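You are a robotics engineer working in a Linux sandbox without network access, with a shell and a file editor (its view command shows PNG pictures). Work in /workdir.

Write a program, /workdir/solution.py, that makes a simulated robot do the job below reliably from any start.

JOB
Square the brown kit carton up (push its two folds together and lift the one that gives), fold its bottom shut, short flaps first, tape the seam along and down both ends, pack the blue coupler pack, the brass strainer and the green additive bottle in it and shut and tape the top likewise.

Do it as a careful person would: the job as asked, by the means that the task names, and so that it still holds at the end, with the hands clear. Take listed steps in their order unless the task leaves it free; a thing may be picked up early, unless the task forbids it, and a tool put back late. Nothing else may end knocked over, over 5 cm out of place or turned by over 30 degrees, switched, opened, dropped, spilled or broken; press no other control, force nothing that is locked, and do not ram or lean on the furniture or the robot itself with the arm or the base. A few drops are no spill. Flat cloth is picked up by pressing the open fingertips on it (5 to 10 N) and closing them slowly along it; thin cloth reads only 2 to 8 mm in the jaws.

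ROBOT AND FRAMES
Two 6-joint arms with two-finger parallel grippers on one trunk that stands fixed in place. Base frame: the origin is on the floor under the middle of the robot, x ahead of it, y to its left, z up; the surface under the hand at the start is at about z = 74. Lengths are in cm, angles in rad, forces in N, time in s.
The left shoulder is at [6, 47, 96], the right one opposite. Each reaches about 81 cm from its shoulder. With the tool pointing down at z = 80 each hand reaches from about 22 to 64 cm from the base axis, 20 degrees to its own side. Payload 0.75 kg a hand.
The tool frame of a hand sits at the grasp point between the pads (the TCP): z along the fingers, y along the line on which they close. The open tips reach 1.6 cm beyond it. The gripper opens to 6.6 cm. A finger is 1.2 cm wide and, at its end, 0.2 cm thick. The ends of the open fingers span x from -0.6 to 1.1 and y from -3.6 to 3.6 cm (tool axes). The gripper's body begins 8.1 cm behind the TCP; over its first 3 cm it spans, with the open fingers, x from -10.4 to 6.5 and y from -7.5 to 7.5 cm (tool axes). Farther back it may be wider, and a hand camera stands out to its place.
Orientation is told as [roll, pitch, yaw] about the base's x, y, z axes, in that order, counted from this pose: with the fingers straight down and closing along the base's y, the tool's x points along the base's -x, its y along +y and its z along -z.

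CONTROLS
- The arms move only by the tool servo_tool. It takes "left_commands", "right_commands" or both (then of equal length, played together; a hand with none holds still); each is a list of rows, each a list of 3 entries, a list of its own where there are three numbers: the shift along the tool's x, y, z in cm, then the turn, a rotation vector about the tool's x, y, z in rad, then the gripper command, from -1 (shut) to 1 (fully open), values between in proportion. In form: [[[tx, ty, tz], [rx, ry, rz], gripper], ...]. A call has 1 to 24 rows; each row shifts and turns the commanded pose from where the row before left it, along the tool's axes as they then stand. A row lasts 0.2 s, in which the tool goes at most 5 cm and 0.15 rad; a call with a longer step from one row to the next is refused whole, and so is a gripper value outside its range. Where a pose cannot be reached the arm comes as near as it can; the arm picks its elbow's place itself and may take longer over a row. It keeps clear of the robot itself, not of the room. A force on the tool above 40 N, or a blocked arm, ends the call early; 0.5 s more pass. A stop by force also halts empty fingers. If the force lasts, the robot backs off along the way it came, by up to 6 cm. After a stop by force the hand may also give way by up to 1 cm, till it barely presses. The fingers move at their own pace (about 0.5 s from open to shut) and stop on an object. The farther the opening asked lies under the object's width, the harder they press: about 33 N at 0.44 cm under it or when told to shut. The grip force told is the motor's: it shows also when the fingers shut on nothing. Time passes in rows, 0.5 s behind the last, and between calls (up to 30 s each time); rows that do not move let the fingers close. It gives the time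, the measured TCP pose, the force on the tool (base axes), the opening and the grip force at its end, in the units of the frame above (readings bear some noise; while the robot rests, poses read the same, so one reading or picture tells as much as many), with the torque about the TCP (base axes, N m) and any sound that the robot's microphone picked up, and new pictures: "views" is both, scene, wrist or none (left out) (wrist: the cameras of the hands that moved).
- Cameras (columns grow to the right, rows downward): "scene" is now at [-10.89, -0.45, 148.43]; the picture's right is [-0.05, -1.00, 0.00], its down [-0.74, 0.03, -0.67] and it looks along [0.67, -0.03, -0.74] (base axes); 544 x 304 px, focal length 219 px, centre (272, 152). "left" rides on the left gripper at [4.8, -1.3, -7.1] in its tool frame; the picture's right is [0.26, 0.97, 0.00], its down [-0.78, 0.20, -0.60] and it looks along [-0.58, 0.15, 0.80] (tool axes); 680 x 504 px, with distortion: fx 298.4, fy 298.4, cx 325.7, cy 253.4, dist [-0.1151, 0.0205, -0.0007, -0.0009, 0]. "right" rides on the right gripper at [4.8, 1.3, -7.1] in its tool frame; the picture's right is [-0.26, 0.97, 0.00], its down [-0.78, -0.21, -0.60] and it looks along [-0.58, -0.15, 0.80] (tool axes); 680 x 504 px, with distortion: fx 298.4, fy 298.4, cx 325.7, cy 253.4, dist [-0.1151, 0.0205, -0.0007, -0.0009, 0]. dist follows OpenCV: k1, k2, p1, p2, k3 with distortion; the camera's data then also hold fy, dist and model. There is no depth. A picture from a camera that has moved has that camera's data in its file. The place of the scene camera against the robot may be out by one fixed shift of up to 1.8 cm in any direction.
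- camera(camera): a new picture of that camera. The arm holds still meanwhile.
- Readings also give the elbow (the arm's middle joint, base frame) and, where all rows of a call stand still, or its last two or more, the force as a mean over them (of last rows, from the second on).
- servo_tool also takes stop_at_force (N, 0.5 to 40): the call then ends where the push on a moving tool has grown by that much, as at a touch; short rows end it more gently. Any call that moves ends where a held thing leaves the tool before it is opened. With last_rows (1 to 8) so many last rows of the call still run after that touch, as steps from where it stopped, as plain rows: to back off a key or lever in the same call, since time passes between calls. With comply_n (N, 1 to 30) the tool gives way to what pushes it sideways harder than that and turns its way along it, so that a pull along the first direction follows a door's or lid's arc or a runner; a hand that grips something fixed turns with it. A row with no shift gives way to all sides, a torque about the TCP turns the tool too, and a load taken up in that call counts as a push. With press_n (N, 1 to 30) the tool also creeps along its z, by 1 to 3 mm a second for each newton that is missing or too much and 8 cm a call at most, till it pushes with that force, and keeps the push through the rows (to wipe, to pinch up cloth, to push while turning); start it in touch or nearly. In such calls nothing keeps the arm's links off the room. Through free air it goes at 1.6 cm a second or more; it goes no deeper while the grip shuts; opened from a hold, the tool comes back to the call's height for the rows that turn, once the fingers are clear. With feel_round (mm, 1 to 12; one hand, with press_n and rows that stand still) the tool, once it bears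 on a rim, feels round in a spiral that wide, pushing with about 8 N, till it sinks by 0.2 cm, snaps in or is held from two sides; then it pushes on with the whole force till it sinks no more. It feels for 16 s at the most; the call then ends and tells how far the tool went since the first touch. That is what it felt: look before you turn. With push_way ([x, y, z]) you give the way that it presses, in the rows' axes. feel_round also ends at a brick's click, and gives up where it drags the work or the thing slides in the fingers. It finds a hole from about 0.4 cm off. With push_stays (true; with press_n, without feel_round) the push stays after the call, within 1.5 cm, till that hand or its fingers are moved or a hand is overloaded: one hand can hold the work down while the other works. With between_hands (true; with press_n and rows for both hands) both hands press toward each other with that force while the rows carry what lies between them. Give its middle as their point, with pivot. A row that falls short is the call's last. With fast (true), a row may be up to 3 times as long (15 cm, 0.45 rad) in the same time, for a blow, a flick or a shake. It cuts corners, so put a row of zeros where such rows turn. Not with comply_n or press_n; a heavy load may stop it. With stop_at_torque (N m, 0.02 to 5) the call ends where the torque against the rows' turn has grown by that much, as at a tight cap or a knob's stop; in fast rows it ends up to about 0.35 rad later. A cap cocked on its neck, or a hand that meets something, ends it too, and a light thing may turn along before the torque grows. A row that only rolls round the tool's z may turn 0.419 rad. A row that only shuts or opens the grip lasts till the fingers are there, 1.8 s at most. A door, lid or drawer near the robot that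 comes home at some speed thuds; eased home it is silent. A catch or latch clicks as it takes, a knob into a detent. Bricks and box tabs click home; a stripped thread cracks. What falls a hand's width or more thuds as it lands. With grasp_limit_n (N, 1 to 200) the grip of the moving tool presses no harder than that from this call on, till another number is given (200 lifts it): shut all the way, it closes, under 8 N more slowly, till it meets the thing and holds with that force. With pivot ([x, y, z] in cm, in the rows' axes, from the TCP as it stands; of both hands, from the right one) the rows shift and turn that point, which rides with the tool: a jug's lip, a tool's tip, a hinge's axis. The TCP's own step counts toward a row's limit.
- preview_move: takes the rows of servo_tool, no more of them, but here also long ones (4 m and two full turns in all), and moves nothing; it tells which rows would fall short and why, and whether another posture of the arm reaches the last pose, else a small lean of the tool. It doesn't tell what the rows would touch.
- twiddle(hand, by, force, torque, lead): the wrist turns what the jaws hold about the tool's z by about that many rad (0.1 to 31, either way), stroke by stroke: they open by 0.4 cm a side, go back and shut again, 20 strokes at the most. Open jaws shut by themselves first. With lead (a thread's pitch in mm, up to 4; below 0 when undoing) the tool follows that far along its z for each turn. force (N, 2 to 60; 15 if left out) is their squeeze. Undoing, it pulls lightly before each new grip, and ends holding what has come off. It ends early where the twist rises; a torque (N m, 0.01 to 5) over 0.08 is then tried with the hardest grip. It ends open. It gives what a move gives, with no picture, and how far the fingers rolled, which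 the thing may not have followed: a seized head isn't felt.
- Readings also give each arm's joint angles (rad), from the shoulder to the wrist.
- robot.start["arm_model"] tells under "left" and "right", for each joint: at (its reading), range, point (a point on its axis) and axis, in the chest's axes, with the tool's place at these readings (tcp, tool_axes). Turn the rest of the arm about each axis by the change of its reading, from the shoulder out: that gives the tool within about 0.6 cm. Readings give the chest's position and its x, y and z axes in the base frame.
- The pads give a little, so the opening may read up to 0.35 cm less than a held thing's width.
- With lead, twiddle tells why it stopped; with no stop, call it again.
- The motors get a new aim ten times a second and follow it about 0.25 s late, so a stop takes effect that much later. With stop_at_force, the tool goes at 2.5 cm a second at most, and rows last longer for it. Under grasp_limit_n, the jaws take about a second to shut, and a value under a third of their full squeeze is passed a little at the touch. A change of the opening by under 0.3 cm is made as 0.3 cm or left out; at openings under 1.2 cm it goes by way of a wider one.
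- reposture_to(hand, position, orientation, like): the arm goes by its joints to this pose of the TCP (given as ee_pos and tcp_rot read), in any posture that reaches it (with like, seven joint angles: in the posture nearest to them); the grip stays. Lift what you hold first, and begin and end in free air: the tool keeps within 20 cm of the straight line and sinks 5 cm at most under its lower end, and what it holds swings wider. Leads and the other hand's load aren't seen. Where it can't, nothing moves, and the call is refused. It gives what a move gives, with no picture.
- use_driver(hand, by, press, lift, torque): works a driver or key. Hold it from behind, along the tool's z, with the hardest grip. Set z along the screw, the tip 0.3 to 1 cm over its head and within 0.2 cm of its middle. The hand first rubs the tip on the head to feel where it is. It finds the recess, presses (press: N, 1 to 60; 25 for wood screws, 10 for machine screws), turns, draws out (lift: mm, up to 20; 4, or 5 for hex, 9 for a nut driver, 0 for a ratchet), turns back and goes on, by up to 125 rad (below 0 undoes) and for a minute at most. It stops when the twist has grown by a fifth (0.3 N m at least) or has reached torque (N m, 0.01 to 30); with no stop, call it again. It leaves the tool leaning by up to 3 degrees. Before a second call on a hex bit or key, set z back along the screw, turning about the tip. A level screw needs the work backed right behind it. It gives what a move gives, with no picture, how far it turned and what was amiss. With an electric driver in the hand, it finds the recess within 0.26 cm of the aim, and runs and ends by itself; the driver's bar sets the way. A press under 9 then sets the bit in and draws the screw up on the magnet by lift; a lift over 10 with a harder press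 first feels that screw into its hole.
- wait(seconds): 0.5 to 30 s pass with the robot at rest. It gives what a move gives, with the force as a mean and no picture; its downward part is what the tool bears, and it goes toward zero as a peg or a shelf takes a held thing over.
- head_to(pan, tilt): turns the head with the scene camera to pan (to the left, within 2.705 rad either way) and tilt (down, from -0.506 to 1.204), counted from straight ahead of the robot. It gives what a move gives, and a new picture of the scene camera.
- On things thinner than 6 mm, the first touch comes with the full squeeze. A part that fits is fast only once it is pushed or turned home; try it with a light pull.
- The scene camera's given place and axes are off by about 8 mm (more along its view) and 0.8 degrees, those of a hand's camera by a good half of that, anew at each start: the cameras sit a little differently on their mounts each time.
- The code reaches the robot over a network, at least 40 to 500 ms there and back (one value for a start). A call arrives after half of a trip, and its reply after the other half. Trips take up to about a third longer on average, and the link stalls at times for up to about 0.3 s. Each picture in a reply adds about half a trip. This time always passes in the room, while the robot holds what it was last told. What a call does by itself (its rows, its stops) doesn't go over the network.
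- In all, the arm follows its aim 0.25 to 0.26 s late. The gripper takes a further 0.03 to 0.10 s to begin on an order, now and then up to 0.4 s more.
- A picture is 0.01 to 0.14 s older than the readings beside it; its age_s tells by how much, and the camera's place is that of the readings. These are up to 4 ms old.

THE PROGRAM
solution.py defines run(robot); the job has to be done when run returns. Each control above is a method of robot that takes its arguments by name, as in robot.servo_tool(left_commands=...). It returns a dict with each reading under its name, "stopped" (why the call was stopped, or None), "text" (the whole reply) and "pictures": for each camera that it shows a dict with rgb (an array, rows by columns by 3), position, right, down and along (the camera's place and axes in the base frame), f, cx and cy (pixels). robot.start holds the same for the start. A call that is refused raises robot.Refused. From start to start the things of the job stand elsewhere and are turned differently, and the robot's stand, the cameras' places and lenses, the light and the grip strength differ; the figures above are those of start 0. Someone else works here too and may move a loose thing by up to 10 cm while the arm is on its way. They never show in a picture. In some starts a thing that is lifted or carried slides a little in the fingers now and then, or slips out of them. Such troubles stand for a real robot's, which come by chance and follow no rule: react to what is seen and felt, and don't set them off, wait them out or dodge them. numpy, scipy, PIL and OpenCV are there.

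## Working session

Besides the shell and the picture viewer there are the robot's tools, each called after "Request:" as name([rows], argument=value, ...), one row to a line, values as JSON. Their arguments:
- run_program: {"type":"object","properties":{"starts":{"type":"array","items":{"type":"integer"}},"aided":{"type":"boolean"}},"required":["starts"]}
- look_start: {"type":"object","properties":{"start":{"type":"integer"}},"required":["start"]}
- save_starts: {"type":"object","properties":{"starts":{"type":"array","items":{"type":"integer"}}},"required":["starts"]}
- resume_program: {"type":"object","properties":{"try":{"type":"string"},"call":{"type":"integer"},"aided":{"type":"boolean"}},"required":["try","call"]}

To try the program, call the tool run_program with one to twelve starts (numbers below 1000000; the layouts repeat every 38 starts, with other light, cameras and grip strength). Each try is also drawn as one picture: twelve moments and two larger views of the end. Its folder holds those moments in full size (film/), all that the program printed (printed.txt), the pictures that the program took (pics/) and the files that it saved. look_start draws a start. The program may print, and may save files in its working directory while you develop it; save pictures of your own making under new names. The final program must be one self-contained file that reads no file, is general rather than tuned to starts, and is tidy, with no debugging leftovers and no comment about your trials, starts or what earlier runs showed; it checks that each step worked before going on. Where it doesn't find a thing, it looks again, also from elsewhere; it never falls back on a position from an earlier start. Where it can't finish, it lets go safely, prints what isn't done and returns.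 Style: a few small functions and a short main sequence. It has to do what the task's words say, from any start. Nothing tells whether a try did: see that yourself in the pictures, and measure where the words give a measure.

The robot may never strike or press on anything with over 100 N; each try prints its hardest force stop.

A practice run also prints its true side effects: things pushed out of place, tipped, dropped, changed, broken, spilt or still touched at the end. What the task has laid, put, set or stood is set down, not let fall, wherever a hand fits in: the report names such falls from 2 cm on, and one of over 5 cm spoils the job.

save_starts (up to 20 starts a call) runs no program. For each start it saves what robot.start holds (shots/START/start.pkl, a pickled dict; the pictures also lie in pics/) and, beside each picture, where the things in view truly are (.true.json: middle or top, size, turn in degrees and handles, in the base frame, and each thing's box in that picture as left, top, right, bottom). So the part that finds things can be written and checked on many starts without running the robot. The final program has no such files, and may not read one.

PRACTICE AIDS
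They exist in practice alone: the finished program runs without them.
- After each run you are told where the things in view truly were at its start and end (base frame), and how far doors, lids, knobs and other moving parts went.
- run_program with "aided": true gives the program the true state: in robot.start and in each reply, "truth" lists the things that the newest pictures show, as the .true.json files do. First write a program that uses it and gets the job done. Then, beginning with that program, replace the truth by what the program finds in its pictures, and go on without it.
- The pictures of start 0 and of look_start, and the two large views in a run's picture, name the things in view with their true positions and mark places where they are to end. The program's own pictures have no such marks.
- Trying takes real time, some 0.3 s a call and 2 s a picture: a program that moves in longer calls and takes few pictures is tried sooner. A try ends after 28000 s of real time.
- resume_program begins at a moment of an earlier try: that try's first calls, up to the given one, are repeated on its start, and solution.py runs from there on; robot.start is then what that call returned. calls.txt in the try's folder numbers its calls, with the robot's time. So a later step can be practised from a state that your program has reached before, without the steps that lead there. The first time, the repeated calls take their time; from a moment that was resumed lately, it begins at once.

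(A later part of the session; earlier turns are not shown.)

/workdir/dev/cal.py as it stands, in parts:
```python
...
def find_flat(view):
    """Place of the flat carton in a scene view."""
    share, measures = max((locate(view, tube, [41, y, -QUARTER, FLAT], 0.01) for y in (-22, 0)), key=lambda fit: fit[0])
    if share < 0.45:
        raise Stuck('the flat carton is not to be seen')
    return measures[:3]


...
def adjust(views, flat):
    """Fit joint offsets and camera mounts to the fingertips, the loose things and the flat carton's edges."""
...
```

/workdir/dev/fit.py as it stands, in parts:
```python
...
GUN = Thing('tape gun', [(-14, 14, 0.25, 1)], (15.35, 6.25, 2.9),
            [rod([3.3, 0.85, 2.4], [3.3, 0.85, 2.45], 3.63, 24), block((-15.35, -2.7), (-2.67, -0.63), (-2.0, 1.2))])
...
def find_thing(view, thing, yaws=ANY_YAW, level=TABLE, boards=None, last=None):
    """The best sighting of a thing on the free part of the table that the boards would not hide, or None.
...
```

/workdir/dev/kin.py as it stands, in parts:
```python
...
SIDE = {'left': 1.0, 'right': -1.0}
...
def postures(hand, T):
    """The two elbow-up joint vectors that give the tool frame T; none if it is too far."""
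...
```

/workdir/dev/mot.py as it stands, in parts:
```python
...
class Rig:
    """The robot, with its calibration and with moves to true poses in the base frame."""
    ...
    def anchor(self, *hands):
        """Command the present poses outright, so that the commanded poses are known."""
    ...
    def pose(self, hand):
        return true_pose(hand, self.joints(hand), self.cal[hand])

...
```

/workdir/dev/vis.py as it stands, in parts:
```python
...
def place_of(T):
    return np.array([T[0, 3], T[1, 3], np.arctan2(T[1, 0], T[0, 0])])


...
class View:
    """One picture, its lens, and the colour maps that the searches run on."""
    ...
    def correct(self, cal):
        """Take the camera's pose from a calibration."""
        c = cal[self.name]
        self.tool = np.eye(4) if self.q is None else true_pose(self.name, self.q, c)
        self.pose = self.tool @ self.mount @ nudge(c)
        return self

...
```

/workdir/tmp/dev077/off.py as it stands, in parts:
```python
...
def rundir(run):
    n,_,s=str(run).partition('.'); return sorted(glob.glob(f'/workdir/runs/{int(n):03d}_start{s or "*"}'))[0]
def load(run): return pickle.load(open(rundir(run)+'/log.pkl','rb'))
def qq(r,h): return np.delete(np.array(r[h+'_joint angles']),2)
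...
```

```bash
cd /workdir; cat > dev/recal.py <<'E'
# recal.py RUN CALL STEP SHAPE x y yaw angles.. : fake log.pkl for a plain run (needs save_starts); resume with FIX='rig.anchor(*SIDE)' NODRY=1
exec(open('/workdir/dev/off.py').read())
from PIL import Image
d=rundir(sys.argv[1]); S=pickle.load(open('shots/%s/start.pkl'%sys.argv[1].split('.')[1],'rb'))
def pic(f):
    p=json.load(open(f[:-4]+'.json')); p['rgb']=np.array(Image.open(f).convert('RGB')); return p
views=[]
for h in SIDE:
    M=View(h,S['pictures'][h],qq(S,h)).mount
    for f in sorted(glob.glob(d+'/pics/*_%s.png'%h))[1:6]:
        p=pic(f); views.append(View(h,p,postures(h,View('scene',p,None).pose@inv(M))[0]))
sc=sorted(glob.glob(d+'/pics/*_scene.png'))
views.append(View('scene',pic(sc[2]),None))
class R: start=S
rig=Rig(R); rig.cal=adjust(views,find_flat(views[-1])); print(rig.cal)
rig.home=find_thing(View('scene',pic(sc[3]),None).correct(rig.cal),GUN).frame; print(place_of(rig.home))
rig.step=int(sys.argv[3]); rig.shape=None if sys.argv[4]=='None' else sys.argv[4]; rig.carton=np.array(sys.argv[5:],float)
pickle.dump([dict(n=int(sys.argv[2]),rig={k:v for k,v in vars(rig).items() if k not in('robot','reply')},r={})],open(d+'/log.pkl','wb'))
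E
python3 dev/recal.py 78.203 342 8 upright 38.2 -5.5 -0.47 1.57 0.83 1.57 0.83; NODRY=1 FIX='rig.anchor(*SIDE)' ./mk -r 78.203 342 main
```

```text
{'scene': array([ 0.38,  0.86, -1.15, -0.01,  0.02, -0.01]), 'left': array([ 0.6 , -0.02,  0.8 ,  0.  , -0.  , -0.  ,  0.01,  0.01, -0.01, -0.01, -0.03, -0.06,  0.  ]), 'right': array([-0.1 , -0.46, -1.18,  0.  , -0.  ,  0.01, -0.02, -0.01,  0.01,  0.04, -0.02,  0.05, -0.  ])}
[ 47.24 -59.43   0.09]
resume runs/078_start203 342
```

Request:
resume_program(try="078_start203", call=342, aided=true)

```text
start 203: the program ran to its end; ended at 982 s after 127 calls; force stops 0; side effects: none; picture: runs/080_start203/film.png
truly, at the start (base frame, cm): brown kit carton middle [45.0, -17.5, 74.2], turned -90.0 degrees; blue coupler pack middle [51.5, 1.6, 75.7], turned -94.0 degrees; brown kit carton inside top [40.0, -17.5, 81.8], turned -90.0 degrees; brass strainer middle [36.9, 3.1, 75.2], turned -90.0 degrees; green additive bottle middle [61.1, 6.7, 77.9], turned -62.0 degrees; brown kit carton back bottom flap middle [35.6, -32.5, 75.1], turned to 0.0 degrees (shut 90.0, open 0.0); brown kit carton front bottom flap middle [35.6, -17.5, 74.2], turned to 0.0 degrees (shut 90.0, open 0.0); brown kit carton back wall middle [45.0, -32.5, 75.1], turned to 178.0 degrees (shut 90.0, open 0.0); brown kit carton left bottom flap middle [36.0, -14.0, 74.8], turned to 0.0 degrees (shut 90.0, open 0.0); brown kit carton left wall middle [45.0, -14.0, 74.8], turned to 2.0 degrees (shut 90.0, open 0.0); brown kit carton back top flap middle [54.4, -32.5, 75.1], turned to 0.0 degrees (shut 90.0, open 0.0); brown kit carton front top flap middle [54.4, -17.5, 74.2], turned to 0.0 degrees (shut 90.0, open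 0.0); brown kit carton left top flap middle [54.0, -14.0, 74.8], turned to 0.0 degrees (shut 90.0, open 0.0); red tape gun middle [46.4, -58.8, 76.9], turned 5.0 degrees
truly, at the end (base frame, cm): brown kit carton middle [34.0, -12.1, 79.7], turned 152.0 degrees; red tape gun middle [45.9, -57.4, 76.9], turned 16.0 degrees; brown kit carton front top flap middle [35.8, -8.8, 85.3], turned to 90.5 degrees (shut 90.0, open 0.0); brown kit carton left top flap middle [43.8, -8.9, 84.4], turned to 97.8 degrees (shut 90.0, open 0.0); brown kit carton left wall middle [47.2, -10.5, 79.7], turned to 87.4 degrees (shut 90.0, open 0.0)
truly, parts that move: brown kit carton back bottom flap turns from 90 (shut) to 0 (open) degrees: 0 at the start, 0 to 90.4 on the way, 90.1 at the end; brown kit carton front bottom flap turns from 90 (shut) to 0 (open) degrees: 0 at the start, 0 to 90.4 on the way, 90.1 at the end; brown kit carton back wall turns from 90 (shut) to 0 (open) degrees: 178 at the start, 45 to 178 on the way, 92.6 at the end; brown kit carton left bottom flap turns from 90 (shut) to 0 (open) degrees: 0 at the start, 0 to 158.9 on the way, 89.7 at the end; brown kit carton left wall turns from 90 (shut) to 0 (open) degrees: 2 at the start, 2 to 135 on the way, 87.4 at the end; brown kit carton back top flap turns from 90 (shut) to 0 (open) degrees: 0 at the start, -97.8 to 90.5 on the way, 90.5 at the end; brown kit carton front top flap turns from 90 (shut) to 0 (open) degrees: 0 at the start, -101.6 to 90.5 on the way, 90.5 at the end; brown kit carton left top flap turns from 90 (shut) to 0 (open) degrees: 0 at the start, -0.1 to 164.9 on the way, 97.8 at the end
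[8@345] Trouble: an arm was stopped on its way.
  at 436 ['shut:1576', 'tape:1540', 'put_gun_back:1388', 'travel:473']
[end@469]
band 0.25 0.25
```

```bash
cd /workdir; cp -r dev tmp/dev080; ./mk main
```

```text
(no output)
```

Request:
run_program(starts=[206,211,207,212,210,216,217,218,219,220,221,222], aided=true)

```text
start 206: the program ran to its end; ended at 1211 s after 538 calls; force stops 0; side effects: none; picture: runs/081_start206/film.png
truly, at the start (base frame, cm): brown kit carton middle [50.2, -11.0, 74.2], turned -88.0 degrees; blue coupler pack middle [35.2, 5.9, 75.7], turned -16.0 degrees; brown kit carton inside top [45.3, -11.2, 81.8], turned -88.0 degrees; brass strainer middle [51.6, 32.6, 75.2], turned -65.0 degrees; green additive bottle middle [57.0, 24.3, 77.9], turned -177.0 degrees; brown kit carton front bottom flap middle [40.8, -11.3, 74.2], turned to 0.0 degrees (shut 90.0, open 0.0); brown kit carton left bottom flap middle [41.1, -7.8, 74.8], turned to 0.0 degrees (shut 90.0, open 0.0); brown kit carton back bottom flap middle [41.4, -26.3, 75.1], turned to 0.0 degrees (shut 90.0, open 0.0); brown kit carton left wall middle [50.1, -7.5, 74.8], turned to 2.0 degrees (shut 90.0, open 0.0); brown kit carton back wall middle [50.7, -26.0, 75.1], turned to 178.0 degrees (shut 90.0, open 0.0); brown kit carton front top flap middle [59.6, -10.7, 74.2], turned to 0.0 degrees (shut 90.0, open 0.0); brown kit carton left top flap middle [59.1, -7.2, 74.8], turned to 0.0 degrees (shut 90.0, open 0.0); brown kit carton back top flap middle [60.1, -25.6, 75.1], turned to 0.0 degrees (shut 90.0, open 0.0); red tape gun middle [46.4, -43.8, 76.9], turned 5.0 degrees
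truly, at the end (base frame, cm): brown kit carton middle [34.1, -12.2, 79.7], turned 155.0 degrees; blue coupler pack middle [41.6, -9.7, 76.4], turned -112.0 degrees; brown kit carton inside top [37.3, -5.2, 74.8], turned 155.0 degrees; brass strainer middle [33.1, -8.1, 75.8], turned -23.0 degrees; green additive bottle middle [38.6, -2.9, 77.7], turned 50.0 degrees; red tape gun middle [47.5, -43.4, 76.9], turned 7.0 degrees; brown kit carton front top flap middle [35.7, -8.7, 85.3], turned to 90.4 degrees (shut 90.0, open 0.0); brown kit carton left top flap middle [44.0, -8.3, 84.7], turned to 93.0 degrees (shut 90.0, open 0.0); brown kit carton left wall middle [47.4, -9.9, 79.7], turned to 89.7 degrees (shut 90.0, open 0.0)
truly, parts that move: brown kit carton front bottom flap turns from 90 (shut) to 0 (open) degrees: 0 at the start, -0.7 to 90.4 on the way, 90 at the end; brown kit carton left bottom flap turns from 90 (shut) to 0 (open) degrees: 0 at the start, -0.8 to 145.4 on the way, 89.7 at the end; brown kit carton back bottom flap turns from 90 (shut) to 0 (open) degrees: 0 at the start, -1.5 to 90.6 on the way, 90 at the end; brown kit carton left wall turns from 90 (shut) to 0 (open) degrees: 2 at the start, 2 to 135 on the way, 89.7 at the end; brown kit carton back wall turns from 90 (shut) to 0 (open) degrees: 178 at the start, 45 to 178 on the way, 90.3 at the end; brown kit carton front top flap turns from 90 (shut) to 0 (open) degrees: 0 at the start, -97.1 to 90.5 on the way, 90.4 at the end; brown kit carton left top flap turns from 90 (shut) to 0 (open) degrees: 0 at the start, 0 to 153.1 on the way, 93 at the end; brown kit carton back top flap turns from 90 (shut) to 0 (open) degrees: 0 at the start, -78.9 to 90.5 on the way, 90.5 at the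 end
[1@11] [2@68] Trouble: the fold does not give.
  at 108 ['square_up:1144']
Trouble: the carton does not stay square.
  at 155 []
Trouble: the carton does not stay square.
  at 175 []
[3@196] [4@213] [5@300] [6@318] [7@327] [8@392] Trouble: the long flaps do not fold in.
  at 418 ['shut:1575']
Trouble: the long flaps do not fold in.
  at 446 ['shut:1575']
[end@538]
band 0.25 0.25 0.0 0.25

start 211: the program ran to its end; ended at 834 s after 376 calls; force stops 0; side effects: none; picture: runs/081_start211/film.png
truly, at the start (base frame, cm): brown kit carton middle [42.6, -8.0, 74.2], turned -64.0 degrees; blue coupler pack middle [39.4, 13.5, 75.7], turned 79.0 degrees; brown kit carton inside top [38.1, -10.1, 81.8], turned -64.0 degrees; brass strainer middle [42.6, 29.2, 75.2], turned 144.0 degrees; green additive bottle middle [47.3, 16.2, 77.9], turned 73.0 degrees; brown kit carton back bottom flap middle [40.6, -25.5, 75.1], turned to 0.0 degrees (shut 90.0, open 0.0); brown kit carton front bottom flap middle [34.1, -12.0, 74.2], turned to 0.0 degrees (shut 90.0, open 0.0); brown kit carton left bottom flap middle [33.0, -8.7, 74.8], turned to 0.0 degrees (shut 90.0, open 0.0); brown kit carton back wall middle [49.0, -21.5, 75.1], turned to 178.0 degrees (shut 90.0, open 0.0); brown kit carton left wall middle [41.1, -4.8, 74.8], turned to 2.0 degrees (shut 90.0, open 0.0); brown kit carton back top flap middle [57.5, -17.4, 75.1], turned to 0.0 degrees (shut 90.0, open 0.0); brown kit carton front top flap middle [51.1, -3.9, 74.2], turned to 0.0 degrees (shut 90.0, open 0.0); brown kit carton left top flap middle [49.2, -0.9, 74.8], turned to 0.0 degrees (shut 90.0, open 0.0); red tape gun middle [41.4, -48.8, 76.9], turned 5.0 degrees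; leaflet middle [73.5, -12.2, 87.3], turned -73.0 degrees
truly, at the end (base frame, cm): brown kit carton middle [34.3, -12.4, 79.7], turned 152.0 degrees; blue coupler pack middle [41.2, -9.0, 76.4], turned 63.0 degrees; brown kit carton inside top [37.9, -5.6, 74.8], turned 152.0 degrees; brass strainer middle [33.5, -6.9, 75.8], turned 150.0 degrees; green additive bottle middle [37.5, -2.8, 78.3], turned 65.0 degrees; red tape gun middle [42.5, -48.9, 76.9], turned 7.0 degrees; brown kit carton front top flap middle [36.1, -9.0, 85.3], turned to 90.5 degrees (shut 90.0, open 0.0); brown kit carton left top flap middle [44.1, -9.1, 84.2], turned to 100.7 degrees (shut 90.0, open 0.0); brown kit carton left wall middle [47.5, -10.7, 79.7], turned to 87.4 degrees (shut 90.0, open 0.0)
truly, parts that move: brown kit carton back bottom flap turns from 90 (shut) to 0 (open) degrees: 0 at the start, -0.1 to 90.6 on the way, 90 at the end; brown kit carton front bottom flap turns from 90 (shut) to 0 (open) degrees: 0 at the start, 0 to 90.6 on the way, 90 at the end; brown kit carton left bottom flap turns from 90 (shut) to 0 (open) degrees: 0 at the start, -0.2 to 172 on the way, 89.7 at the end; brown kit carton back wall turns from 90 (shut) to 0 (open) degrees: 178 at the start, 45 to 178 on the way, 92.6 at the end; brown kit carton left wall turns from 90 (shut) to 0 (open) degrees: 2 at the start, 2 to 135 on the way, 87.4 at the end; brown kit carton back top flap turns from 90 (shut) to 0 (open) degrees: 0 at the start, -96.9 to 90.4 on the way, 90.4 at the end; brown kit carton front top flap turns from 90 (shut) to 0 (open) degrees: 0 at the start, -104.1 to 90.6 on the way, 90.5 at the end; brown kit carton left top flap turns from 90 (shut) to 0 (open)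 degrees: 0 at the start, 0 to 166.2 on the way, 100.7 at the end
[1@11] [2@57] [3@92] [4@109] [5@195] [6@213] [7@222] [8@291] [end@376]
band 0.25 0.25 0.25 0.0

start 207: the program ran to its end; ended at 780 s after 355 calls; force stops 1, the hardest at 40 N; side effects: none; picture: runs/081_start207/film.png
truly, at the start (base frame, cm): brown kit carton middle [50.9, -18.9, 74.2], turned -68.0 degrees; blue coupler pack middle [49.8, 19.0, 75.7], turned 82.0 degrees; brown kit carton inside top [46.3, -20.8, 81.8], turned -68.0 degrees; brass strainer middle [44.6, 0.1, 75.2], turned -58.0 degrees; green additive bottle middle [32.7, -7.4, 77.9], turned -50.0 degrees; brown kit carton back bottom flap middle [47.8, -36.3, 75.1], turned to 0.0 degrees (shut 90.0, open 0.0); brown kit carton back wall middle [56.5, -32.8, 75.1], turned to 178.0 degrees (shut 90.0, open 0.0); brown kit carton left bottom flap middle [41.2, -19.0, 74.8], turned to 0.0 degrees (shut 90.0, open 0.0); brown kit carton left wall middle [49.6, -15.6, 74.8], turned to 2.0 degrees (shut 90.0, open 0.0); brown kit carton front bottom flap middle [42.2, -22.4, 74.2], turned to 0.0 degrees (shut 90.0, open 0.0); red tape gun middle [46.4, -63.8, 76.9], turned 5.0 degrees; brown kit carton left top flap middle [57.9, -12.3, 74.8], turned to 0.0 degrees (shut 90.0, open 0.0); brown kit carton back top flap middle [65.2, -29.3, 75.1], turned to 0.0 degrees (shut 90.0, open 0.0); brown kit carton front top flap middle [59.6, -15.4, 74.2], turned to 0.0 degrees (shut 90.0, open 0.0)
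truly, at the end (base frame, cm): brown kit carton middle [37.6, -13.1, 87.1], turned -18.0 degrees; blue coupler pack middle [45.7, 36.0, 75.7], turned 90.0 degrees; brown kit carton inside top [40.0, -5.7, 92.1], turned -18.0 degrees; brass strainer middle [34.1, 35.9, 75.2], turned 0.0 degrees; green additive bottle middle [56.3, 35.6, 77.9], turned -1.0 degrees; brown kit carton front bottom flap middle [38.8, -9.4, 92.7], turned to 90.3 degrees (shut 90.0, open 0.0); red tape gun middle [47.7, -64.5, 76.9], turned 7.0 degrees; brown kit carton right bottom flap middle [47.2, -7.9, 92.1], turned to 92.9 degrees (shut 90.0, open 0.0); brown kit carton right wall middle [50.8, -9.2, 87.1], turned to 88.3 degrees (shut 90.0, open 0.0); brown kit carton front top flap middle [37.6, -13.2, 77.8], turned to -1.5 degrees (shut 90.0, open 0.0); brown kit carton left bottom flap middle [33.1, -3.6, 92.0], turned to 94.4 degrees (shut 90.0, open 0.0); brown kit carton back bottom flap middle [41.5, -2.2, 92.7], turned to 90.4 degrees (shut 90.0, open 0.0)
truly, parts that move: brown kit carton back bottom flap turns from 90 (shut) to 0 (open) degrees: 0 at the start, -3.3 to 90.4 on the way, 90.4 at the end; brown kit carton back wall turns from 90 (shut) to 0 (open) degrees: 178 at the start, 45 to 178 on the way, 91.7 at the end; brown kit carton left bottom flap turns from 90 (shut) to 0 (open) degrees: 0 at the start, -0.6 to 165 on the way, 94.4 at the end; brown kit carton left wall turns from 90 (shut) to 0 (open) degrees: 2 at the start, 2 to 135 on the way, 88.3 at the end; brown kit carton front bottom flap turns from 90 (shut) to 0 (open) degrees: 0 at the start, 0 to 90.5 on the way, 90.3 at the end; brown kit carton left top flap turns from 90 (shut) to 0 (open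) degrees: 0 at the start, -0.9 to 0 on the way, -0.9 at the end; brown kit carton back top flap turns from 90 (shut) to 0 (open) degrees: 0 at the start, -1.2 to 1.3 on the way, 0.7 at the end; brown kit carton front top flap turns from 90 (shut) to 0 (open) degrees: 0 at the start, -1.6 to 3.4 on the way, -1.5 at the end
[1@11] [2@61]   STOP 95 row 17 (right hand): the force on the tool passed its limit at 40 N (the readings are from after the stop)
Trouble: an arm was stopped on its way.
  at 97 ['square_up:1144', 'break_open:1096']
[3@140] [4@157] Trouble: the roller is caught.
  at 225 ['shut:1576', 'tape:1535', 'finish_strip:1493', 'lay:1455']
Trouble: the carton is not where it can be taped.
  at 245 ['shut:1575']
Trouble: the roller is caught.
  at 316 ['shut:1576', 'tape:1535', 'finish_strip:1493', 'lay:1455']
Trouble: the long flaps slipped from under the hands.
  at 348 ['shut:1575']
GAVE UP
band [0.   0.   0.   0.   0.   0.   0.   0.   0.   0.   0.   0.25  nan  nan  nan] 1.0 [0.   0.   0.   0.   0.   0.   0.   0.25 0.   0.   0.   0.25  nan  nan  nan] 0.75

start 212: the program ran to its end; ended at 1026 s after 487 calls; force stops 0; side effects: none; picture: runs/081_start212/film.png
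truly, at the start (base frame, cm): brown kit carton middle [33.0, -0.5, 74.2], turned -83.0 degrees; blue coupler pack middle [57.0, 26.9, 75.7], turned -142.0 degrees; brown kit carton inside top [28.0, -1.0, 81.8], turned -83.0 degrees; brass strainer middle [35.5, 17.8, 75.2], turned 127.0 degrees; green additive bottle middle [49.9, 9.3, 77.9], turned 59.0 degrees; brown kit carton back wall middle [34.7, -15.3, 75.1], turned to 178.0 degrees (shut 90.0, open 0.0); brown kit carton back bottom flap middle [25.4, -16.4, 75.1], turned to 0.0 degrees (shut 90.0, open 0.0); brown kit carton back top flap middle [44.0, -14.3, 75.1], turned to 0.0 degrees (shut 90.0, open 0.0); brown kit carton left wall middle [32.6, 3.0, 74.8], turned to 2.0 degrees (shut 90.0, open 0.0); brown kit carton front bottom flap middle [23.6, -1.5, 74.2], turned to 0.0 degrees (shut 90.0, open 0.0); brown kit carton front top flap middle [42.3, 0.6, 74.2], turned to 0.0 degrees (shut 90.0, open 0.0); brown kit carton left bottom flap middle [23.6, 2.0, 74.8], turned to 0.0 degrees (shut 90.0, open 0.0); brown kit carton left top flap middle [41.5, 4.1, 74.8], turned to 0.0 degrees (shut 90.0, open 0.0); red tape gun middle [41.4, -43.8, 76.9], turned 5.0 degrees
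truly, at the end (base frame, cm): brown kit carton middle [33.8, -11.9, 79.7], turned 149.0 degrees; blue coupler pack middle [41.1, -9.1, 76.4], turned -120.0 degrees; brown kit carton inside top [37.7, -5.3, 74.8], turned 149.0 degrees; brass strainer middle [32.8, -6.5, 75.8], turned 153.0 degrees; green additive bottle middle [37.6, -1.9, 78.2], turned 60.0 degrees; red tape gun middle [41.6, -44.0, 76.9], turned 7.0 degrees; brown kit carton front top flap middle [35.8, -8.6, 85.3], turned to 90.4 degrees (shut 90.0, open 0.0); brown kit carton left top flap middle [43.7, -9.0, 84.5], turned to 96.1 degrees (shut 90.0, open 0.0); brown kit carton left wall middle [47.1, -10.8, 79.7], turned to 87.4 degrees (shut 90.0, open 0.0)
truly, parts that move: brown kit carton back wall turns from 90 (shut) to 0 (open) degrees: 178 at the start, 45 to 178 on the way, 92.6 at the end; brown kit carton back bottom flap turns from 90 (shut) to 0 (open) degrees: 0 at the start, 0 to 90.5 on the way, 90 at the end; brown kit carton back top flap turns from 90 (shut) to 0 (open) degrees: 0 at the start, -91.1 to 90.5 on the way, 90.5 at the end; brown kit carton left wall turns from 90 (shut) to 0 (open) degrees: 2 at the start, 2 to 135 on the way, 87.4 at the end; brown kit carton front bottom flap turns from 90 (shut) to 0 (open) degrees: 0 at the start, 0 to 90.6 on the way, 90 at the end; brown kit carton front top flap turns from 90 (shut) to 0 (open) degrees: 0 at the start, -98.6 to 90.5 on the way, 90.4 at the end; brown kit carton left bottom flap turns from 90 (shut) to 0 (open) degrees: 0 at the start, 0 to 170.3 on the way, 89.7 at the end; brown kit carton left top flap turns from 90 (shut) to 0 (open) degrees: 0 at the start, 0 to 165.9 on the way, 96.1 at the end
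[1@11] [2@61] [3@98] [4@115] Trouble: the tape was not cut.
  at 194 ['shut:1576', 'tape:1536']
  MSG 207 right hand out of reach, approached as far as the arm can row 5 (row 5: the arm would meet the robot's body; short by 0.9 cm and 0.0 rad)
[5@221] [6@239] [7@248] [8@314] Trouble: the tape does not cover the seam and both ends.
  at 404 []
[end@487]
band 0.25 0.5 [ 0.    0.    0.    0.    0.    0.    0.    0.    0.    0.    0.   -0.25  0.25  0.25   nan] 0.5 [ 0.    0.    0.    0.    0.    0.    0.    0.    0.    0.    0.   -0.25  0.25  0.25   nan] 0.5 0.25 0.5

start 210: the program ran to its end; ended at 841 s after 395 calls; force stops 0; side effects: none; picture: runs/081_start210/film.png
truly, at the start (base frame, cm): brown kit carton middle [43.4, -15.8, 74.2], turned -105.0 degrees; blue coupler pack middle [28.0, 8.9, 75.7], turned 168.0 degrees; brown kit carton inside top [38.6, -14.5, 81.8], turned -105.0 degrees; brass strainer middle [50.9, 17.8, 75.2], turned 53.0 degrees; green additive bottle middle [42.9, 10.2, 77.9], turned -120.0 degrees; brown kit carton left bottom flap middle [35.6, -10.1, 74.8], turned to 0.0 degrees (shut 90.0, open 0.0); brown kit carton front bottom flap middle [34.3, -13.4, 74.2], turned to 0.0 degrees (shut 90.0, open 0.0); brown kit carton left wall middle [44.3, -12.4, 74.8], turned to 2.0 degrees (shut 90.0, open 0.0); brown kit carton back bottom flap middle [30.4, -27.8, 75.1], turned to 0.0 degrees (shut 90.0, open 0.0); brown kit carton back wall middle [39.4, -30.3, 75.1], turned to 178.0 degrees (shut 90.0, open 0.0); brown kit carton back top flap middle [48.5, -32.8, 75.1], turned to 0.0 degrees (shut 90.0, open 0.0); brown kit carton left top flap middle [53.0, -14.8, 74.8], turned to 0.0 degrees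 (shut 90.0, open 0.0); brown kit carton front top flap middle [52.4, -18.3, 74.2], turned to 0.0 degrees (shut 90.0, open 0.0); leaflet middle [72.0, -26.5, 87.3], turned -79.0 degrees
truly, at the end (base frame, cm): brown kit carton middle [35.0, -12.4, 79.7], turned 152.0 degrees; blue coupler pack middle [42.4, -8.0, 76.4], turned 63.0 degrees; brown kit carton inside top [38.6, -5.6, 74.8], turned 152.0 degrees; brass strainer middle [33.8, -6.4, 75.8], turned -26.0 degrees; green additive bottle middle [38.8, -1.5, 78.2], turned -117.0 degrees; red tape gun middle [42.6, -58.8, 76.9], turned 6.0 degrees; brown kit carton front top flap middle [36.8, -9.0, 85.3], turned to 90.4 degrees (shut 90.0, open 0.0); brown kit carton left top flap middle [44.8, -9.1, 84.4], turned to 97.9 degrees (shut 90.0, open 0.0); brown kit carton left wall middle [48.2, -10.7, 79.7], turned to 87.4 degrees (shut 90.0, open 0.0); leaflet middle [72.2, -26.5, 87.3], turned -79.0 degrees
truly, parts that move: brown kit carton left bottom flap turns from 90 (shut) to 0 (open) degrees: 0 at the start, 0 to 164.1 on the way, 89.7 at the end; brown kit carton front bottom flap turns from 90 (shut) to 0 (open) degrees: 0 at the start, 0 to 90.5 on the way, 90 at the end; brown kit carton left wall turns from 90 (shut) to 0 (open) degrees: 2 at the start, 2 to 135 on the way, 87.4 at the end; brown kit carton back bottom flap turns from 90 (shut) to 0 (open) degrees: 0 at the start, 0 to 90.5 on the way, 90 at the end; brown kit carton back wall turns from 90 (shut) to 0 (open) degrees: 178 at the start, 45 to 178 on the way, 92.6 at the end; brown kit carton back top flap turns from 90 (shut) to 0 (open) degrees: 0 at the start, -94.3 to 90.5 on the way, 90.5 at the end; brown kit carton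 left top flap turns from 90 (shut) to 0 (open) degrees: 0 at the start, 0 to 165.9 on the way, 97.9 at the end; brown kit carton front top flap turns from 90 (shut) to 0 (open) degrees: 0 at the start, -98.9 to 90.5 on the way, 90.4 at the end
[1@11] Trouble: the brass strainer has been moved.
  at 16 ['make_room:1043']
[2@74] [3@108] [4@125] [5@211] [6@229] [7@238] [8@309] [end@395]
band 0.25 0.25 0.25 0.0

start 216: the program ran to its end; ended at 973 s after 400 calls; force stops 0; side effects: none; picture: runs/081_start216/film.png
truly, at the start (base frame, cm): brown kit carton middle [41.9, -15.2, 74.2], turned -110.0 degrees; blue coupler pack middle [37.0, 6.2, 75.7], turned -8.0 degrees; brown kit carton inside top [37.3, -13.5, 81.8], turned -110.0 degrees; brass strainer middle [56.7, 19.0, 75.2], turned 11.0 degrees; green additive bottle middle [50.4, 11.3, 77.9], turned 105.0 degrees; brown kit carton left wall middle [43.2, -11.9, 74.8], turned to 2.0 degrees (shut 90.0, open 0.0); brown kit carton left bottom flap middle [34.7, -8.8, 74.8], turned to 0.0 degrees (shut 90.0, open 0.0); brown kit carton front bottom flap middle [33.1, -12.0, 74.2], turned to 0.0 degrees (shut 90.0, open 0.0); brown kit carton back wall middle [36.7, -29.3, 75.1], turned to 178.0 degrees (shut 90.0, open 0.0); brown kit carton left top flap middle [51.6, -15.0, 74.8], turned to 0.0 degrees (shut 90.0, open 0.0); brown kit carton front top flap middle [50.7, -18.5, 74.2], turned to 0.0 degrees (shut 90.0, open 0.0); brown kit carton back bottom flap middle [27.9, -26.0, 75.1], turned to 0.0 degrees (shut 90.0, open 0.0); brown kit carton back top flap middle [45.5, -32.5, 75.1], turned to 0.0 degrees (shut 90.0, open 0.0); leaflet middle [78.3, -32.8, 87.3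], turned -76.0 degrees
truly, at the end (base frame, cm): brown kit carton middle [34.8, -12.7, 79.7], turned 152.0 degrees; blue coupler pack middle [41.7, -9.2, 76.4], turned -119.0 degrees; brown kit carton inside top [38.4, -5.9, 74.8], turned 152.0 degrees; brass strainer middle [33.5, -7.1, 75.8], turned -24.0 degrees; green additive bottle middle [38.1, -3.0, 78.2], turned -115.0 degrees; red tape gun middle [41.5, -58.7, 76.9], turned 6.0 degrees; brown kit carton front top flap middle [36.6, -9.3, 85.3], turned to 90.4 degrees (shut 90.0, open 0.0); brown kit carton left top flap middle [44.6, -9.4, 84.4], turned to 97.5 degrees (shut 90.0, open 0.0); brown kit carton left wall middle [48.0, -11.0, 79.7], turned to 87.4 degrees (shut 90.0, open 0.0)
truly, parts that move: brown kit carton left wall turns from 90 (shut) to 0 (open) degrees: 2 at the start, 2 to 135 on the way, 87.4 at the end; brown kit carton left bottom flap turns from 90 (shut) to 0 (open) degrees: 0 at the start, 0 to 158.9 on the way, 89.7 at the end; brown kit carton front bottom flap turns from 90 (shut) to 0 (open) degrees: 0 at the start, 0 to 90.5 on the way, 90 at the end; brown kit carton back wall turns from 90 (shut) to 0 (open) degrees: 178 at the start, 45 to 178 on the way, 92.6 at the end; brown kit carton left top flap turns from 90 (shut) to 0 (open) degrees: 0 at the start, 0 to 166.8 on the way, 97.5 at the end; brown kit carton front top flap turns from 90 (shut) to 0 (open) degrees: 0 at the start, -99.4 to 90.5 on the way, 90.4 at the end; brown kit carton back bottom flap turns from 90 (shut) to 0 (open) degrees: 0 at the start, 0 to 90.5 on the way, 90 at the end; brown kit carton back top flap turns from 90 (shut) to 0 (open) degrees: 0 at the start, -94.7 to 90.6 on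 the way, 90.5 at the end
[1@11] [2@69] [3@114] [4@131] [5@218] [6@236] [7@245] [8@310] [end@400]
band 0.25 0.25 0.25 0.25

start 217: the program ran to its end; ended at 963 s after 445 calls; force stops 0; side effects: none; picture: runs/081_start217/film.png
truly, at the start (base frame, cm): brown kit carton middle [45.8, -8.3, 74.2], turned -76.0 degrees; blue coupler pack middle [63.1, 10.0, 75.7], turned 70.0 degrees; brown kit carton inside top [41.0, -9.5, 81.8], turned -76.0 degrees; brass strainer middle [28.5, 5.8, 75.2], turned -111.0 degrees; green additive bottle middle [43.1, 16.0, 77.9], turned 71.0 degrees; brown kit carton back bottom flap middle [40.4, -25.1, 75.1], turned to 0.0 degrees (shut 90.0, open 0.0); brown kit carton left wall middle [45.0, -4.9, 74.8], turned to 2.0 degrees (shut 90.0, open 0.0); brown kit carton left bottom flap middle [36.2, -7.1, 74.8], turned to 0.0 degrees (shut 90.0, open 0.0); brown kit carton left top flap middle [53.7, -2.7, 74.8], turned to 0.0 degrees (shut 90.0, open 0.0); brown kit carton front bottom flap middle [36.7, -10.6, 74.2], turned to 0.0 degrees (shut 90.0, open 0.0); brown kit carton back wall middle [49.5, -22.8, 75.1], turned to 178.0 degrees (shut 90.0, open 0.0); brown kit carton front top flap middle [54.9, -6.0, 74.2], turned to 0.0 degrees (shut 90.0, open 0.0); brown kit carton back top flap middle [58.6, -20.5, 75.1], turned to 0.0 degrees (shut 90.0, open 0.0)
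truly, at the end (base frame, cm): brown kit carton middle [34.0, -12.3, 79.7], turned 153.0 degrees; blue coupler pack middle [40.6, -8.7, 76.4], turned -117.0 degrees; brown kit carton inside top [37.5, -5.5, 74.8], turned 153.0 degrees; brass strainer middle [32.6, -6.7, 75.8], turned 155.0 degrees; green additive bottle middle [37.3, -2.2, 78.2], turned 63.0 degrees; red tape gun middle [41.3, -57.9, 76.9], turned 8.0 degrees; brown kit carton front top flap middle [35.7, -8.9, 85.3], turned to 90.4 degrees (shut 90.0, open 0.0); brown kit carton left top flap middle [43.7, -8.9, 84.5], turned to 96.4 degrees (shut 90.0, open 0.0); brown kit carton left wall middle [47.2, -10.4, 79.7], turned to 87.4 degrees (shut 90.0, open 0.0)
truly, parts that move: brown kit carton back bottom flap turns from 90 (shut) to 0 (open) degrees: 0 at the start, 0 to 90.5 on the way, 90 at the end; brown kit carton left wall turns from 90 (shut) to 0 (open) degrees: 2 at the start, 2 to 135 on the way, 87.4 at the end; brown kit carton left bottom flap turns from 90 (shut) to 0 (open) degrees: 0 at the start, 0 to 164 on the way, 89.7 at the end; brown kit carton left top flap turns from 90 (shut) to 0 (open) degrees: 0 at the start, 0 to 169 on the way, 96.4 at the end; brown kit carton front bottom flap turns from 90 (shut) to 0 (open) degrees: 0 at the start, 0 to 90.5 on the way, 90 at the end; brown kit carton back wall turns from 90 (shut) to 0 (open) degrees: 178 at the start, 45 to 178 on the way, 92.6 at the end; brown kit carton front top flap turns from 90 (shut) to 0 (open) degrees: 0 at the start, -97.4 to 90.5 on the way, 90.4 at the end; brown kit carton back top flap turns from 90 (shut) to 0 (open) degrees: 0 at the start, -96.1 to 90.5 on the way, 90.5 at the end
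[1@11] Trouble: the brass strainer has been moved.
  at 30 ['make_room:1043']
Trouble: the blue coupler pack slipped out of the hand.
  at 68 ['make_room:1043']
[2@96] [3@139] [4@156] [5@241] [6@259] [7@268] [8@336] Trouble: an arm was stopped on its way.
  at 412 ['shut:1576', 'tape:1540', 'put_gun_back:1388', 'travel:473']
[end@445]
band 0.0 0.25 0.0 0.0

start 218: the program ran to its end; ended at 849 s after 422 calls; force stops 0; side effects: none; picture: runs/081_start218/film.png
truly, at the start (base frame, cm): brown kit carton middle [44.3, -13.8, 74.2], turned -99.0 degrees; blue coupler pack middle [53.0, 8.0, 75.7], turned -37.0 degrees; brown kit carton inside top [39.5, -13.0, 81.8], turned -99.0 degrees; brass strainer middle [35.1, 13.4, 75.2], turned 141.0 degrees; green additive bottle middle [52.5, 21.6, 77.9], turned 173.0 degrees; brown kit carton back bottom flap middle [32.7, -27.1, 75.1], turned to 0.0 degrees (shut 90.0, open 0.0); brown kit carton front bottom flap middle [35.1, -12.3, 74.2], turned to 0.0 degrees (shut 90.0, open 0.0); brown kit carton back wall middle [41.9, -28.6, 75.1], turned to 178.0 degrees (shut 90.0, open 0.0); brown kit carton left bottom flap middle [36.0, -8.9, 74.8], turned to 0.0 degrees (shut 90.0, open 0.0); brown kit carton left wall middle [44.9, -10.4, 74.8], turned to 2.0 degrees (shut 90.0, open 0.0); brown kit carton back top flap middle [51.2, -30.1, 75.1], turned to 0.0 degrees (shut 90.0, open 0.0); brown kit carton front top flap middle [53.6, -15.4, 74.2], turned to 0.0 degrees (shut 90.0, open 0.0); brown kit carton left top flap middle [53.8, -11.8, 74.8], turned to 0.0 degrees (shut 90.0, open 0.0); red tape gun middle [46.4, -53.8, 76.9], turned 5.0 degrees
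truly, at the end (base frame, cm): brown kit carton middle [34.2, -12.9, 79.7], turned 153.0 degrees; blue coupler pack middle [41.5, -8.4, 76.4], turned -116.0 degrees; brown kit carton inside top [37.7, -6.0, 74.8], turned 153.0 degrees; brass strainer middle [33.1, -7.1, 75.8], turned 157.0 degrees; green additive bottle middle [38.3, -2.2, 78.2], turned -116.0 degrees; red tape gun middle [48.1, -54.2, 76.9], turned 6.0 degrees; brown kit carton front top flap middle [36.0, -9.5, 85.3], turned to 90.2 degrees (shut 90.0, open 0.0); brown kit carton left top flap middle [44.0, -9.3, 84.5], turned to 96.3 degrees (shut 90.0, open 0.0); brown kit carton left wall middle [47.5, -10.9, 79.7], turned to 87.8 degrees (shut 90.0, open 0.0)
truly, parts that move: brown kit carton back bottom flap turns from 90 (shut) to 0 (open) degrees: 0 at the start, 0 to 90.4 on the way, 90 at the end; brown kit carton front bottom flap turns from 90 (shut) to 0 (open) degrees: 0 at the start, 0 to 90.4 on the way, 90 at the end; brown kit carton back wall turns from 90 (shut) to 0 (open) degrees: 178 at the start, 45 to 178 on the way, 92.2 at the end; brown kit carton left bottom flap turns from 90 (shut) to 0 (open) degrees: 0 at the start, 0 to 163.3 on the way, 89.7 at the end; brown kit carton left wall turns from 90 (shut) to 0 (open) degrees: 2 at the start, 2 to 135 on the way, 87.8 at the end; brown kit carton back top flap turns from 90 (shut) to 0 (open) degrees: 0 at the start, -94.3 to 90.4 on the way, 90.3 at the end; brown kit carton front top flap turns from 90 (shut) to 0 (open) degrees: 0 at the start, -97.7 to 90.5 on the way, 90.2 at the end; brown kit carton left top flap turns from 90 (shut) to 0 (open) degrees: 0 at the start, 0 to 160.8 on the way, 96.3 at the end
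[1@11] [2@69] [3@113] [4@130] [5@225] [6@243] [7@252] [8@321] [end@422]
band 0.0 0.5 0.25 0.25

start 219: the program ran to its end; ended at 905 s after 388 calls; force stops 0; side effects: none; picture: runs/081_start219/film.png
truly, at the start (base frame, cm): brown kit carton middle [39.6, -21.2, 74.2], turned -65.0 degrees; blue coupler pack middle [39.4, 20.7, 75.7], turned 1.0 degrees; brown kit carton inside top [35.1, -23.4, 81.8], turned -65.0 degrees; brass strainer middle [61.7, 10.0, 75.2], turned 121.0 degrees; green additive bottle middle [39.3, 0.3, 77.9], turned -56.0 degrees; brown kit carton left bottom flap middle [30.0, -21.9, 74.8], turned to 0.0 degrees (shut 90.0, open 0.0); brown kit carton left wall middle [38.1, -18.1, 74.8], turned to 2.0 degrees (shut 90.0, open 0.0); brown kit carton front bottom flap middle [31.1, -25.3, 74.2], turned to 0.0 degrees (shut 90.0, open 0.0); brown kit carton left top flap middle [46.2, -14.2, 74.8], turned to 0.0 degrees (shut 90.0, open 0.0); brown kit carton front top flap middle [48.1, -17.2, 74.2], turned to 0.0 degrees (shut 90.0, open 0.0); brown kit carton back bottom flap middle [37.5, -38.8, 75.1], turned to 0.0 degrees (shut 90.0, open 0.0); brown kit carton back wall middle [46.0, -34.8, 75.1], turned to 178.0 degrees (shut 90.0, open 0.0); brown kit carton back top flap middle [54.5, -30.8, 75.1], turned to 0.0 degrees (shut 90.0, open 0.0)
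truly, at the end (base frame, cm): brown kit carton middle [34.3, -12.5, 79.7], turned 152.0 degrees; blue coupler pack middle [40.7, -9.0, 76.4], turned 63.0 degrees; brown kit carton inside top [37.9, -5.7, 74.8], turned 152.0 degrees; brass strainer middle [32.6, -6.2, 75.8], turned -25.0 degrees; green additive bottle middle [37.5, -1.7, 78.2], turned 65.0 degrees; red tape gun middle [46.2, -59.9, 76.9], turned 5.0 degrees; brown kit carton front top flap middle [36.1, -9.1, 85.3], turned to 90.4 degrees (shut 90.0, open 0.0); brown kit carton left top flap middle [44.1, -9.2, 84.5], turned to 96.8 degrees (shut 90.0, open 0.0); brown kit carton left wall middle [47.5, -10.9, 79.7], turned to 87.4 degrees (shut 90.0, open 0.0)
truly, parts that move: brown kit carton left bottom flap turns from 90 (shut) to 0 (open) degrees: 0 at the start, 0 to 163.5 on the way, 89.7 at the end; brown kit carton left wall turns from 90 (shut) to 0 (open) degrees: 2 at the start, 2 to 135 on the way, 87.4 at the end; brown kit carton front bottom flap turns from 90 (shut) to 0 (open) degrees: 0 at the start, 0 to 90.6 on the way, 90 at the end; brown kit carton left top flap turns from 90 (shut) to 0 (open) degrees: 0 at the start, 0 to 160.9 on the way, 96.8 at the end; brown kit carton front top flap turns from 90 (shut) to 0 (open) degrees: 0 at the start, -98.9 to 90.5 on the way, 90.4 at the end; brown kit carton back bottom flap turns from 90 (shut) to 0 (open) degrees: 0 at the start, 0 to 90.5 on the way, 90 at the end; brown kit carton back wall turns from 90 (shut) to 0 (open) degrees: 178 at the start, 45 to 178 on the way, 92.6 at the end; brown kit carton back top flap turns from 90 (shut) to 0 (open) degrees: 0 at the start, -96.2 to 90.6 on the way, 90.5 at the end
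[1@11] [2@62] [3@97] [4@114] [5@201] [6@219] [7@228] [8@297] [end@388]
band 0.25 0.75 0.25 0.75

start 220: the program ran to its end; ended at 1051 s after 536 calls; force stops 0; side effects: none; picture: runs/081_start220/film.png
truly, at the start (base frame, cm): brown kit carton middle [41.1, -4.3, 74.2], turned -90.0 degrees; blue coupler pack middle [62.0, 28.2, 75.7], turned 45.0 degrees; brown kit carton inside top [36.2, -4.2, 81.8], turned -90.0 degrees; brass strainer middle [39.3, 30.5, 75.2], turned 1.0 degrees; green additive bottle middle [45.5, 23.3, 77.9], turned -98.0 degrees; brown kit carton front bottom flap middle [31.8, -4.2, 74.2], turned to 0.0 degrees (shut 90.0, open 0.0); brown kit carton left bottom flap middle [32.2, -0.7, 74.8], turned to 0.0 degrees (shut 90.0, open 0.0); brown kit carton left wall middle [41.2, -0.8, 74.8], turned to 2.0 degrees (shut 90.0, open 0.0); brown kit carton back bottom flap middle [31.7, -19.2, 75.1], turned to 0.0 degrees (shut 90.0, open 0.0); brown kit carton back wall middle [41.1, -19.3, 75.1], turned to 178.0 degrees (shut 90.0, open 0.0); brown kit carton left top flap middle [50.1, -0.8, 74.8], turned to 0.0 degrees (shut 90.0, open 0.0); brown kit carton front top flap middle [50.5, -4.3, 74.2], turned to 0.0 degrees (shut 90.0, open 0.0); brown kit carton back top flap middle [50.4, -19.3, 75.1], turned to 0.0 degrees (shut 90.0, open 0.0); red tape gun middle [41.4, -38.8, 76.9], turned 5.0 degrees
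truly, at the end (base frame, cm): brown kit carton middle [35.0, -12.1, 79.7], turned 154.0 degrees; blue coupler pack middle [43.3, -9.9, 76.4], turned 66.0 degrees; brown kit carton inside top [38.3, -5.2, 74.8], turned 154.0 degrees; brass strainer middle [33.8, -7.7, 75.8], turned -23.0 degrees; green additive bottle middle [39.0, -1.6, 78.2], turned 66.0 degrees; red tape gun middle [41.5, -38.7, 76.9], turned -3.0 degrees; brown kit carton front top flap middle [36.6, -8.6, 85.3], turned to 90.2 degrees (shut 90.0, open 0.0); brown kit carton left top flap middle [44.8, -8.3, 84.7], turned to 92.9 degrees (shut 90.0, open 0.0); brown kit carton left wall middle [48.3, -9.9, 79.7], turned to 88.8 degrees (shut 90.0, open 0.0)
truly, parts that move: brown kit carton front bottom flap turns from 90 (shut) to 0 (open) degrees: 0 at the start, -0.4 to 90.5 on the way, 90 at the end; brown kit carton left bottom flap turns from 90 (shut) to 0 (open) degrees: 0 at the start, 0 to 153.3 on the way, 89.7 at the end; brown kit carton left wall turns from 90 (shut) to 0 (open) degrees: 2 at the start, 2 to 135 on the way, 88.8 at the end; brown kit carton back bottom flap turns from 90 (shut) to 0 (open) degrees: 0 at the start, -1.5 to 90.7 on the way, 90 at the end; brown kit carton back wall turns from 90 (shut) to 0 (open) degrees: 178 at the start, 45 to 178 on the way, 91.2 at the end; brown kit carton left top flap turns from 90 (shut) to 0 (open) degrees: 0 at the start, 0 to 152.9 on the way, 92.9 at the end; brown kit carton front top flap turns from 90 (shut) to 0 (open) degrees: 0 at the start, -100.5 to 90.3 on the way, 90.2 at the end; brown kit carton back top flap turns from 90 (shut) to 0 (open) degrees: 0 at the start, -81.3 to 90.5 on the way, 90.4 at the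 end
[1@11] [2@62] Trouble: a fingertip slid over its fold.
  at 89 ['square_up:1144']
[3@135] [4@152] [5@243] [6@261] [7@270] [8@337] Trouble: the tape gun sits badly in the hand.
  at 383 ['shut:1576', 'tape:1531', 'start_strip:1472', 'g:1644']
Trouble: an arm was stopped on its way.
  at 487 ['shut:1576', 'tape:1540', 'put_gun_back:1388', 'travel:473']
[end@536]
band 0.25 0.25 0.0 0.0

start 221: the program ran to its end; ended at 878 s after 388 calls; force stops 0; side effects: none; picture: runs/081_start221/film.png
truly, at the start (base frame, cm): brown kit carton middle [40.5, -12.2, 74.2], turned -71.0 degrees; blue coupler pack middle [53.9, 29.1, 75.7], turned -105.0 degrees; brown kit carton inside top [35.8, -13.8, 81.8], turned -71.0 degrees; brass strainer middle [37.2, 19.0, 75.2], turned 99.0 degrees; green additive bottle middle [37.0, 10.0, 77.9], turned 174.0 degrees; brown kit carton left bottom flap middle [30.8, -11.8, 74.8], turned to 0.0 degrees (shut 90.0, open 0.0); brown kit carton front bottom flap middle [31.6, -15.3, 74.2], turned to 0.0 degrees (shut 90.0, open 0.0); brown kit carton left wall middle [39.3, -8.9, 74.8], turned to 2.0 degrees (shut 90.0, open 0.0); brown kit carton left top flap middle [47.9, -6.0, 74.8], turned to 0.0 degrees (shut 90.0, open 0.0); brown kit carton back bottom flap middle [36.5, -29.5, 75.1], turned to 0.0 degrees (shut 90.0, open 0.0); brown kit carton front top flap middle [49.4, -9.2, 74.2], turned to 0.0 degrees (shut 90.0, open 0.0); brown kit carton back wall middle [45.3, -26.4, 75.1], turned to 178.0 degrees (shut 90.0, open 0.0); brown kit carton back top flap middle [54.2, -23.4, 75.1], turned to 0.0 degrees (shut 90.0, open 0.0)
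truly, at the end (base frame, cm): brown kit carton middle [34.5, -12.8, 79.7], turned 153.0 degrees; blue coupler pack middle [41.3, -9.3, 76.4], turned -116.0 degrees; brown kit carton inside top [38.0, -6.0, 74.8], turned 153.0 degrees; brass strainer middle [33.0, -7.0, 75.8], turned 156.0 degrees; green additive bottle middle [38.0, -2.8, 78.2], turned -113.0 degrees; red tape gun middle [42.3, -48.7, 76.9], turned 6.0 degrees; brown kit carton front top flap middle [36.3, -9.4, 85.3], turned to 90.4 degrees (shut 90.0, open 0.0); brown kit carton left top flap middle [44.3, -9.3, 84.4], turned to 98.3 degrees (shut 90.0, open 0.0); brown kit carton left wall middle [47.7, -10.9, 79.7], turned to 87.4 degrees (shut 90.0, open 0.0)
truly, parts that move: brown kit carton left bottom flap turns from 90 (shut) to 0 (open) degrees: 0 at the start, 0 to 161.2 on the way, 89.7 at the end; brown kit carton front bottom flap turns from 90 (shut) to 0 (open) degrees: 0 at the start, 0 to 90.5 on the way, 90 at the end; brown kit carton left wall turns from 90 (shut) to 0 (open) degrees: 2 at the start, 2 to 135 on the way, 87.4 at the end; brown kit carton left top flap turns from 90 (shut) to 0 (open) degrees: 0 at the start, 0 to 167.5 on the way, 98.3 at the end; brown kit carton back bottom flap turns from 90 (shut) to 0 (open) degrees: 0 at the start, 0 to 90.5 on the way, 90 at the end; brown kit carton front top flap turns from 90 (shut) to 0 (open) degrees: 0 at the start, -99.2 to 90.5 on the way, 90.4 at the end; brown kit carton back wall turns from 90 (shut) to 0 (open) degrees: 178 at the start, 45 to 178 on the way, 92.6 at the end; brown kit carton back top flap turns from 90 (shut) to 0 (open) degrees: 0 at the start, -94.1 to 90.5 on the way, 90.5 at the end
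[1@11] [2@63] [3@99] [4@116] [5@199] [6@217] [7@226] [8@298] [end@388]
band 0.25 0.25 0.25 0.0

start 222: the program ran to its end; ended at 826 s after 379 calls; force stops 0; side effects: none; picture: runs/081_start222/film.png
truly, at the start (base frame, cm): brown kit carton middle [50.9, -14.1, 74.2], turned -82.0 degrees; blue coupler pack middle [46.1, 26.0, 75.7], turned 34.0 degrees; brown kit carton inside top [46.0, -14.8, 81.8], turned -82.0 degrees; brass strainer middle [35.5, 15.4, 75.2], turned 37.0 degrees; green additive bottle middle [45.7, 10.3, 77.9], turned -160.0 degrees; brown kit carton left bottom flap middle [41.6, -11.8, 74.8], turned to 0.0 degrees (shut 90.0, open 0.0); brown kit carton front bottom flap middle [41.6, -15.4, 74.2], turned to 0.0 degrees (shut 90.0, open 0.0); brown kit carton back bottom flap middle [43.7, -30.2, 75.1], turned to 0.0 degrees (shut 90.0, open 0.0); brown kit carton left wall middle [50.5, -10.6, 74.8], turned to 2.0 degrees (shut 90.0, open 0.0); brown kit carton back wall middle [53.0, -29.0, 75.1], turned to 178.0 degrees (shut 90.0, open 0.0); brown kit carton left top flap middle [59.4, -9.4, 74.8], turned to 0.0 degrees (shut 90.0, open 0.0); brown kit carton front top flap middle [60.2, -12.8, 74.2], turned to 0.0 degrees (shut 90.0, open 0.0)
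truly, at the end (base frame, cm): brown kit carton middle [34.2, -12.5, 79.7], turned 152.0 degrees; blue coupler pack middle [41.2, -8.2, 76.4], turned 63.0 degrees; brown kit carton inside top [37.8, -5.8, 74.8], turned 152.0 degrees; brass strainer middle [32.6, -6.1, 75.8], turned -26.0 degrees; green additive bottle middle [37.7, -1.9, 78.2], turned -116.0 degrees; red tape gun middle [48.3, -54.5, 76.9], turned 8.0 degrees; brown kit carton front top flap middle [36.0, -9.2, 85.3], turned to 90.4 degrees (shut 90.0, open 0.0); brown kit carton left top flap middle [44.0, -9.3, 84.5], turned to 96.1 degrees (shut 90.0, open 0.0); brown kit carton left wall middle [47.4, -10.9, 79.7], turned to 87.4 degrees (shut 90.0, open 0.0)
truly, parts that move: brown kit carton left bottom flap turns from 90 (shut) to 0 (open) degrees: 0 at the start, 0 to 161.9 on the way, 89.7 at the end; brown kit carton front bottom flap turns from 90 (shut) to 0 (open) degrees: 0 at the start, 0 to 90.5 on the way, 90 at the end; brown kit carton back bottom flap turns from 90 (shut) to 0 (open) degrees: 0 at the start, 0 to 90.5 on the way, 90 at the end; brown kit carton left wall turns from 90 (shut) to 0 (open) degrees: 2 at the start, 2 to 135 on the way, 87.4 at the end; brown kit carton back wall turns from 90 (shut) to 0 (open) degrees: 178 at the start, 45 to 178 on the way, 92.6 at the end; brown kit carton left top flap turns from 90 (shut) to 0 (open) degrees: 0 at the start, 0 to 159.8 on the way, 96.1 at the end; brown kit carton front top flap turns from 90 (shut) to 0 (open) degrees: 0 at the start, -97.4 to 90.5 on the way, 90.4 at the end; brown kit carton back top flap turns from 90 (shut) to 0 (open) degrees: 0 at the start, -94 to 90.4 on the way, 90.4 at the end
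[1@11] [2@64] [3@99] [4@116] [5@201] [6@219] [7@228] [8@294] [end@379]
band 0.25 0.5 0.25 0.25
```

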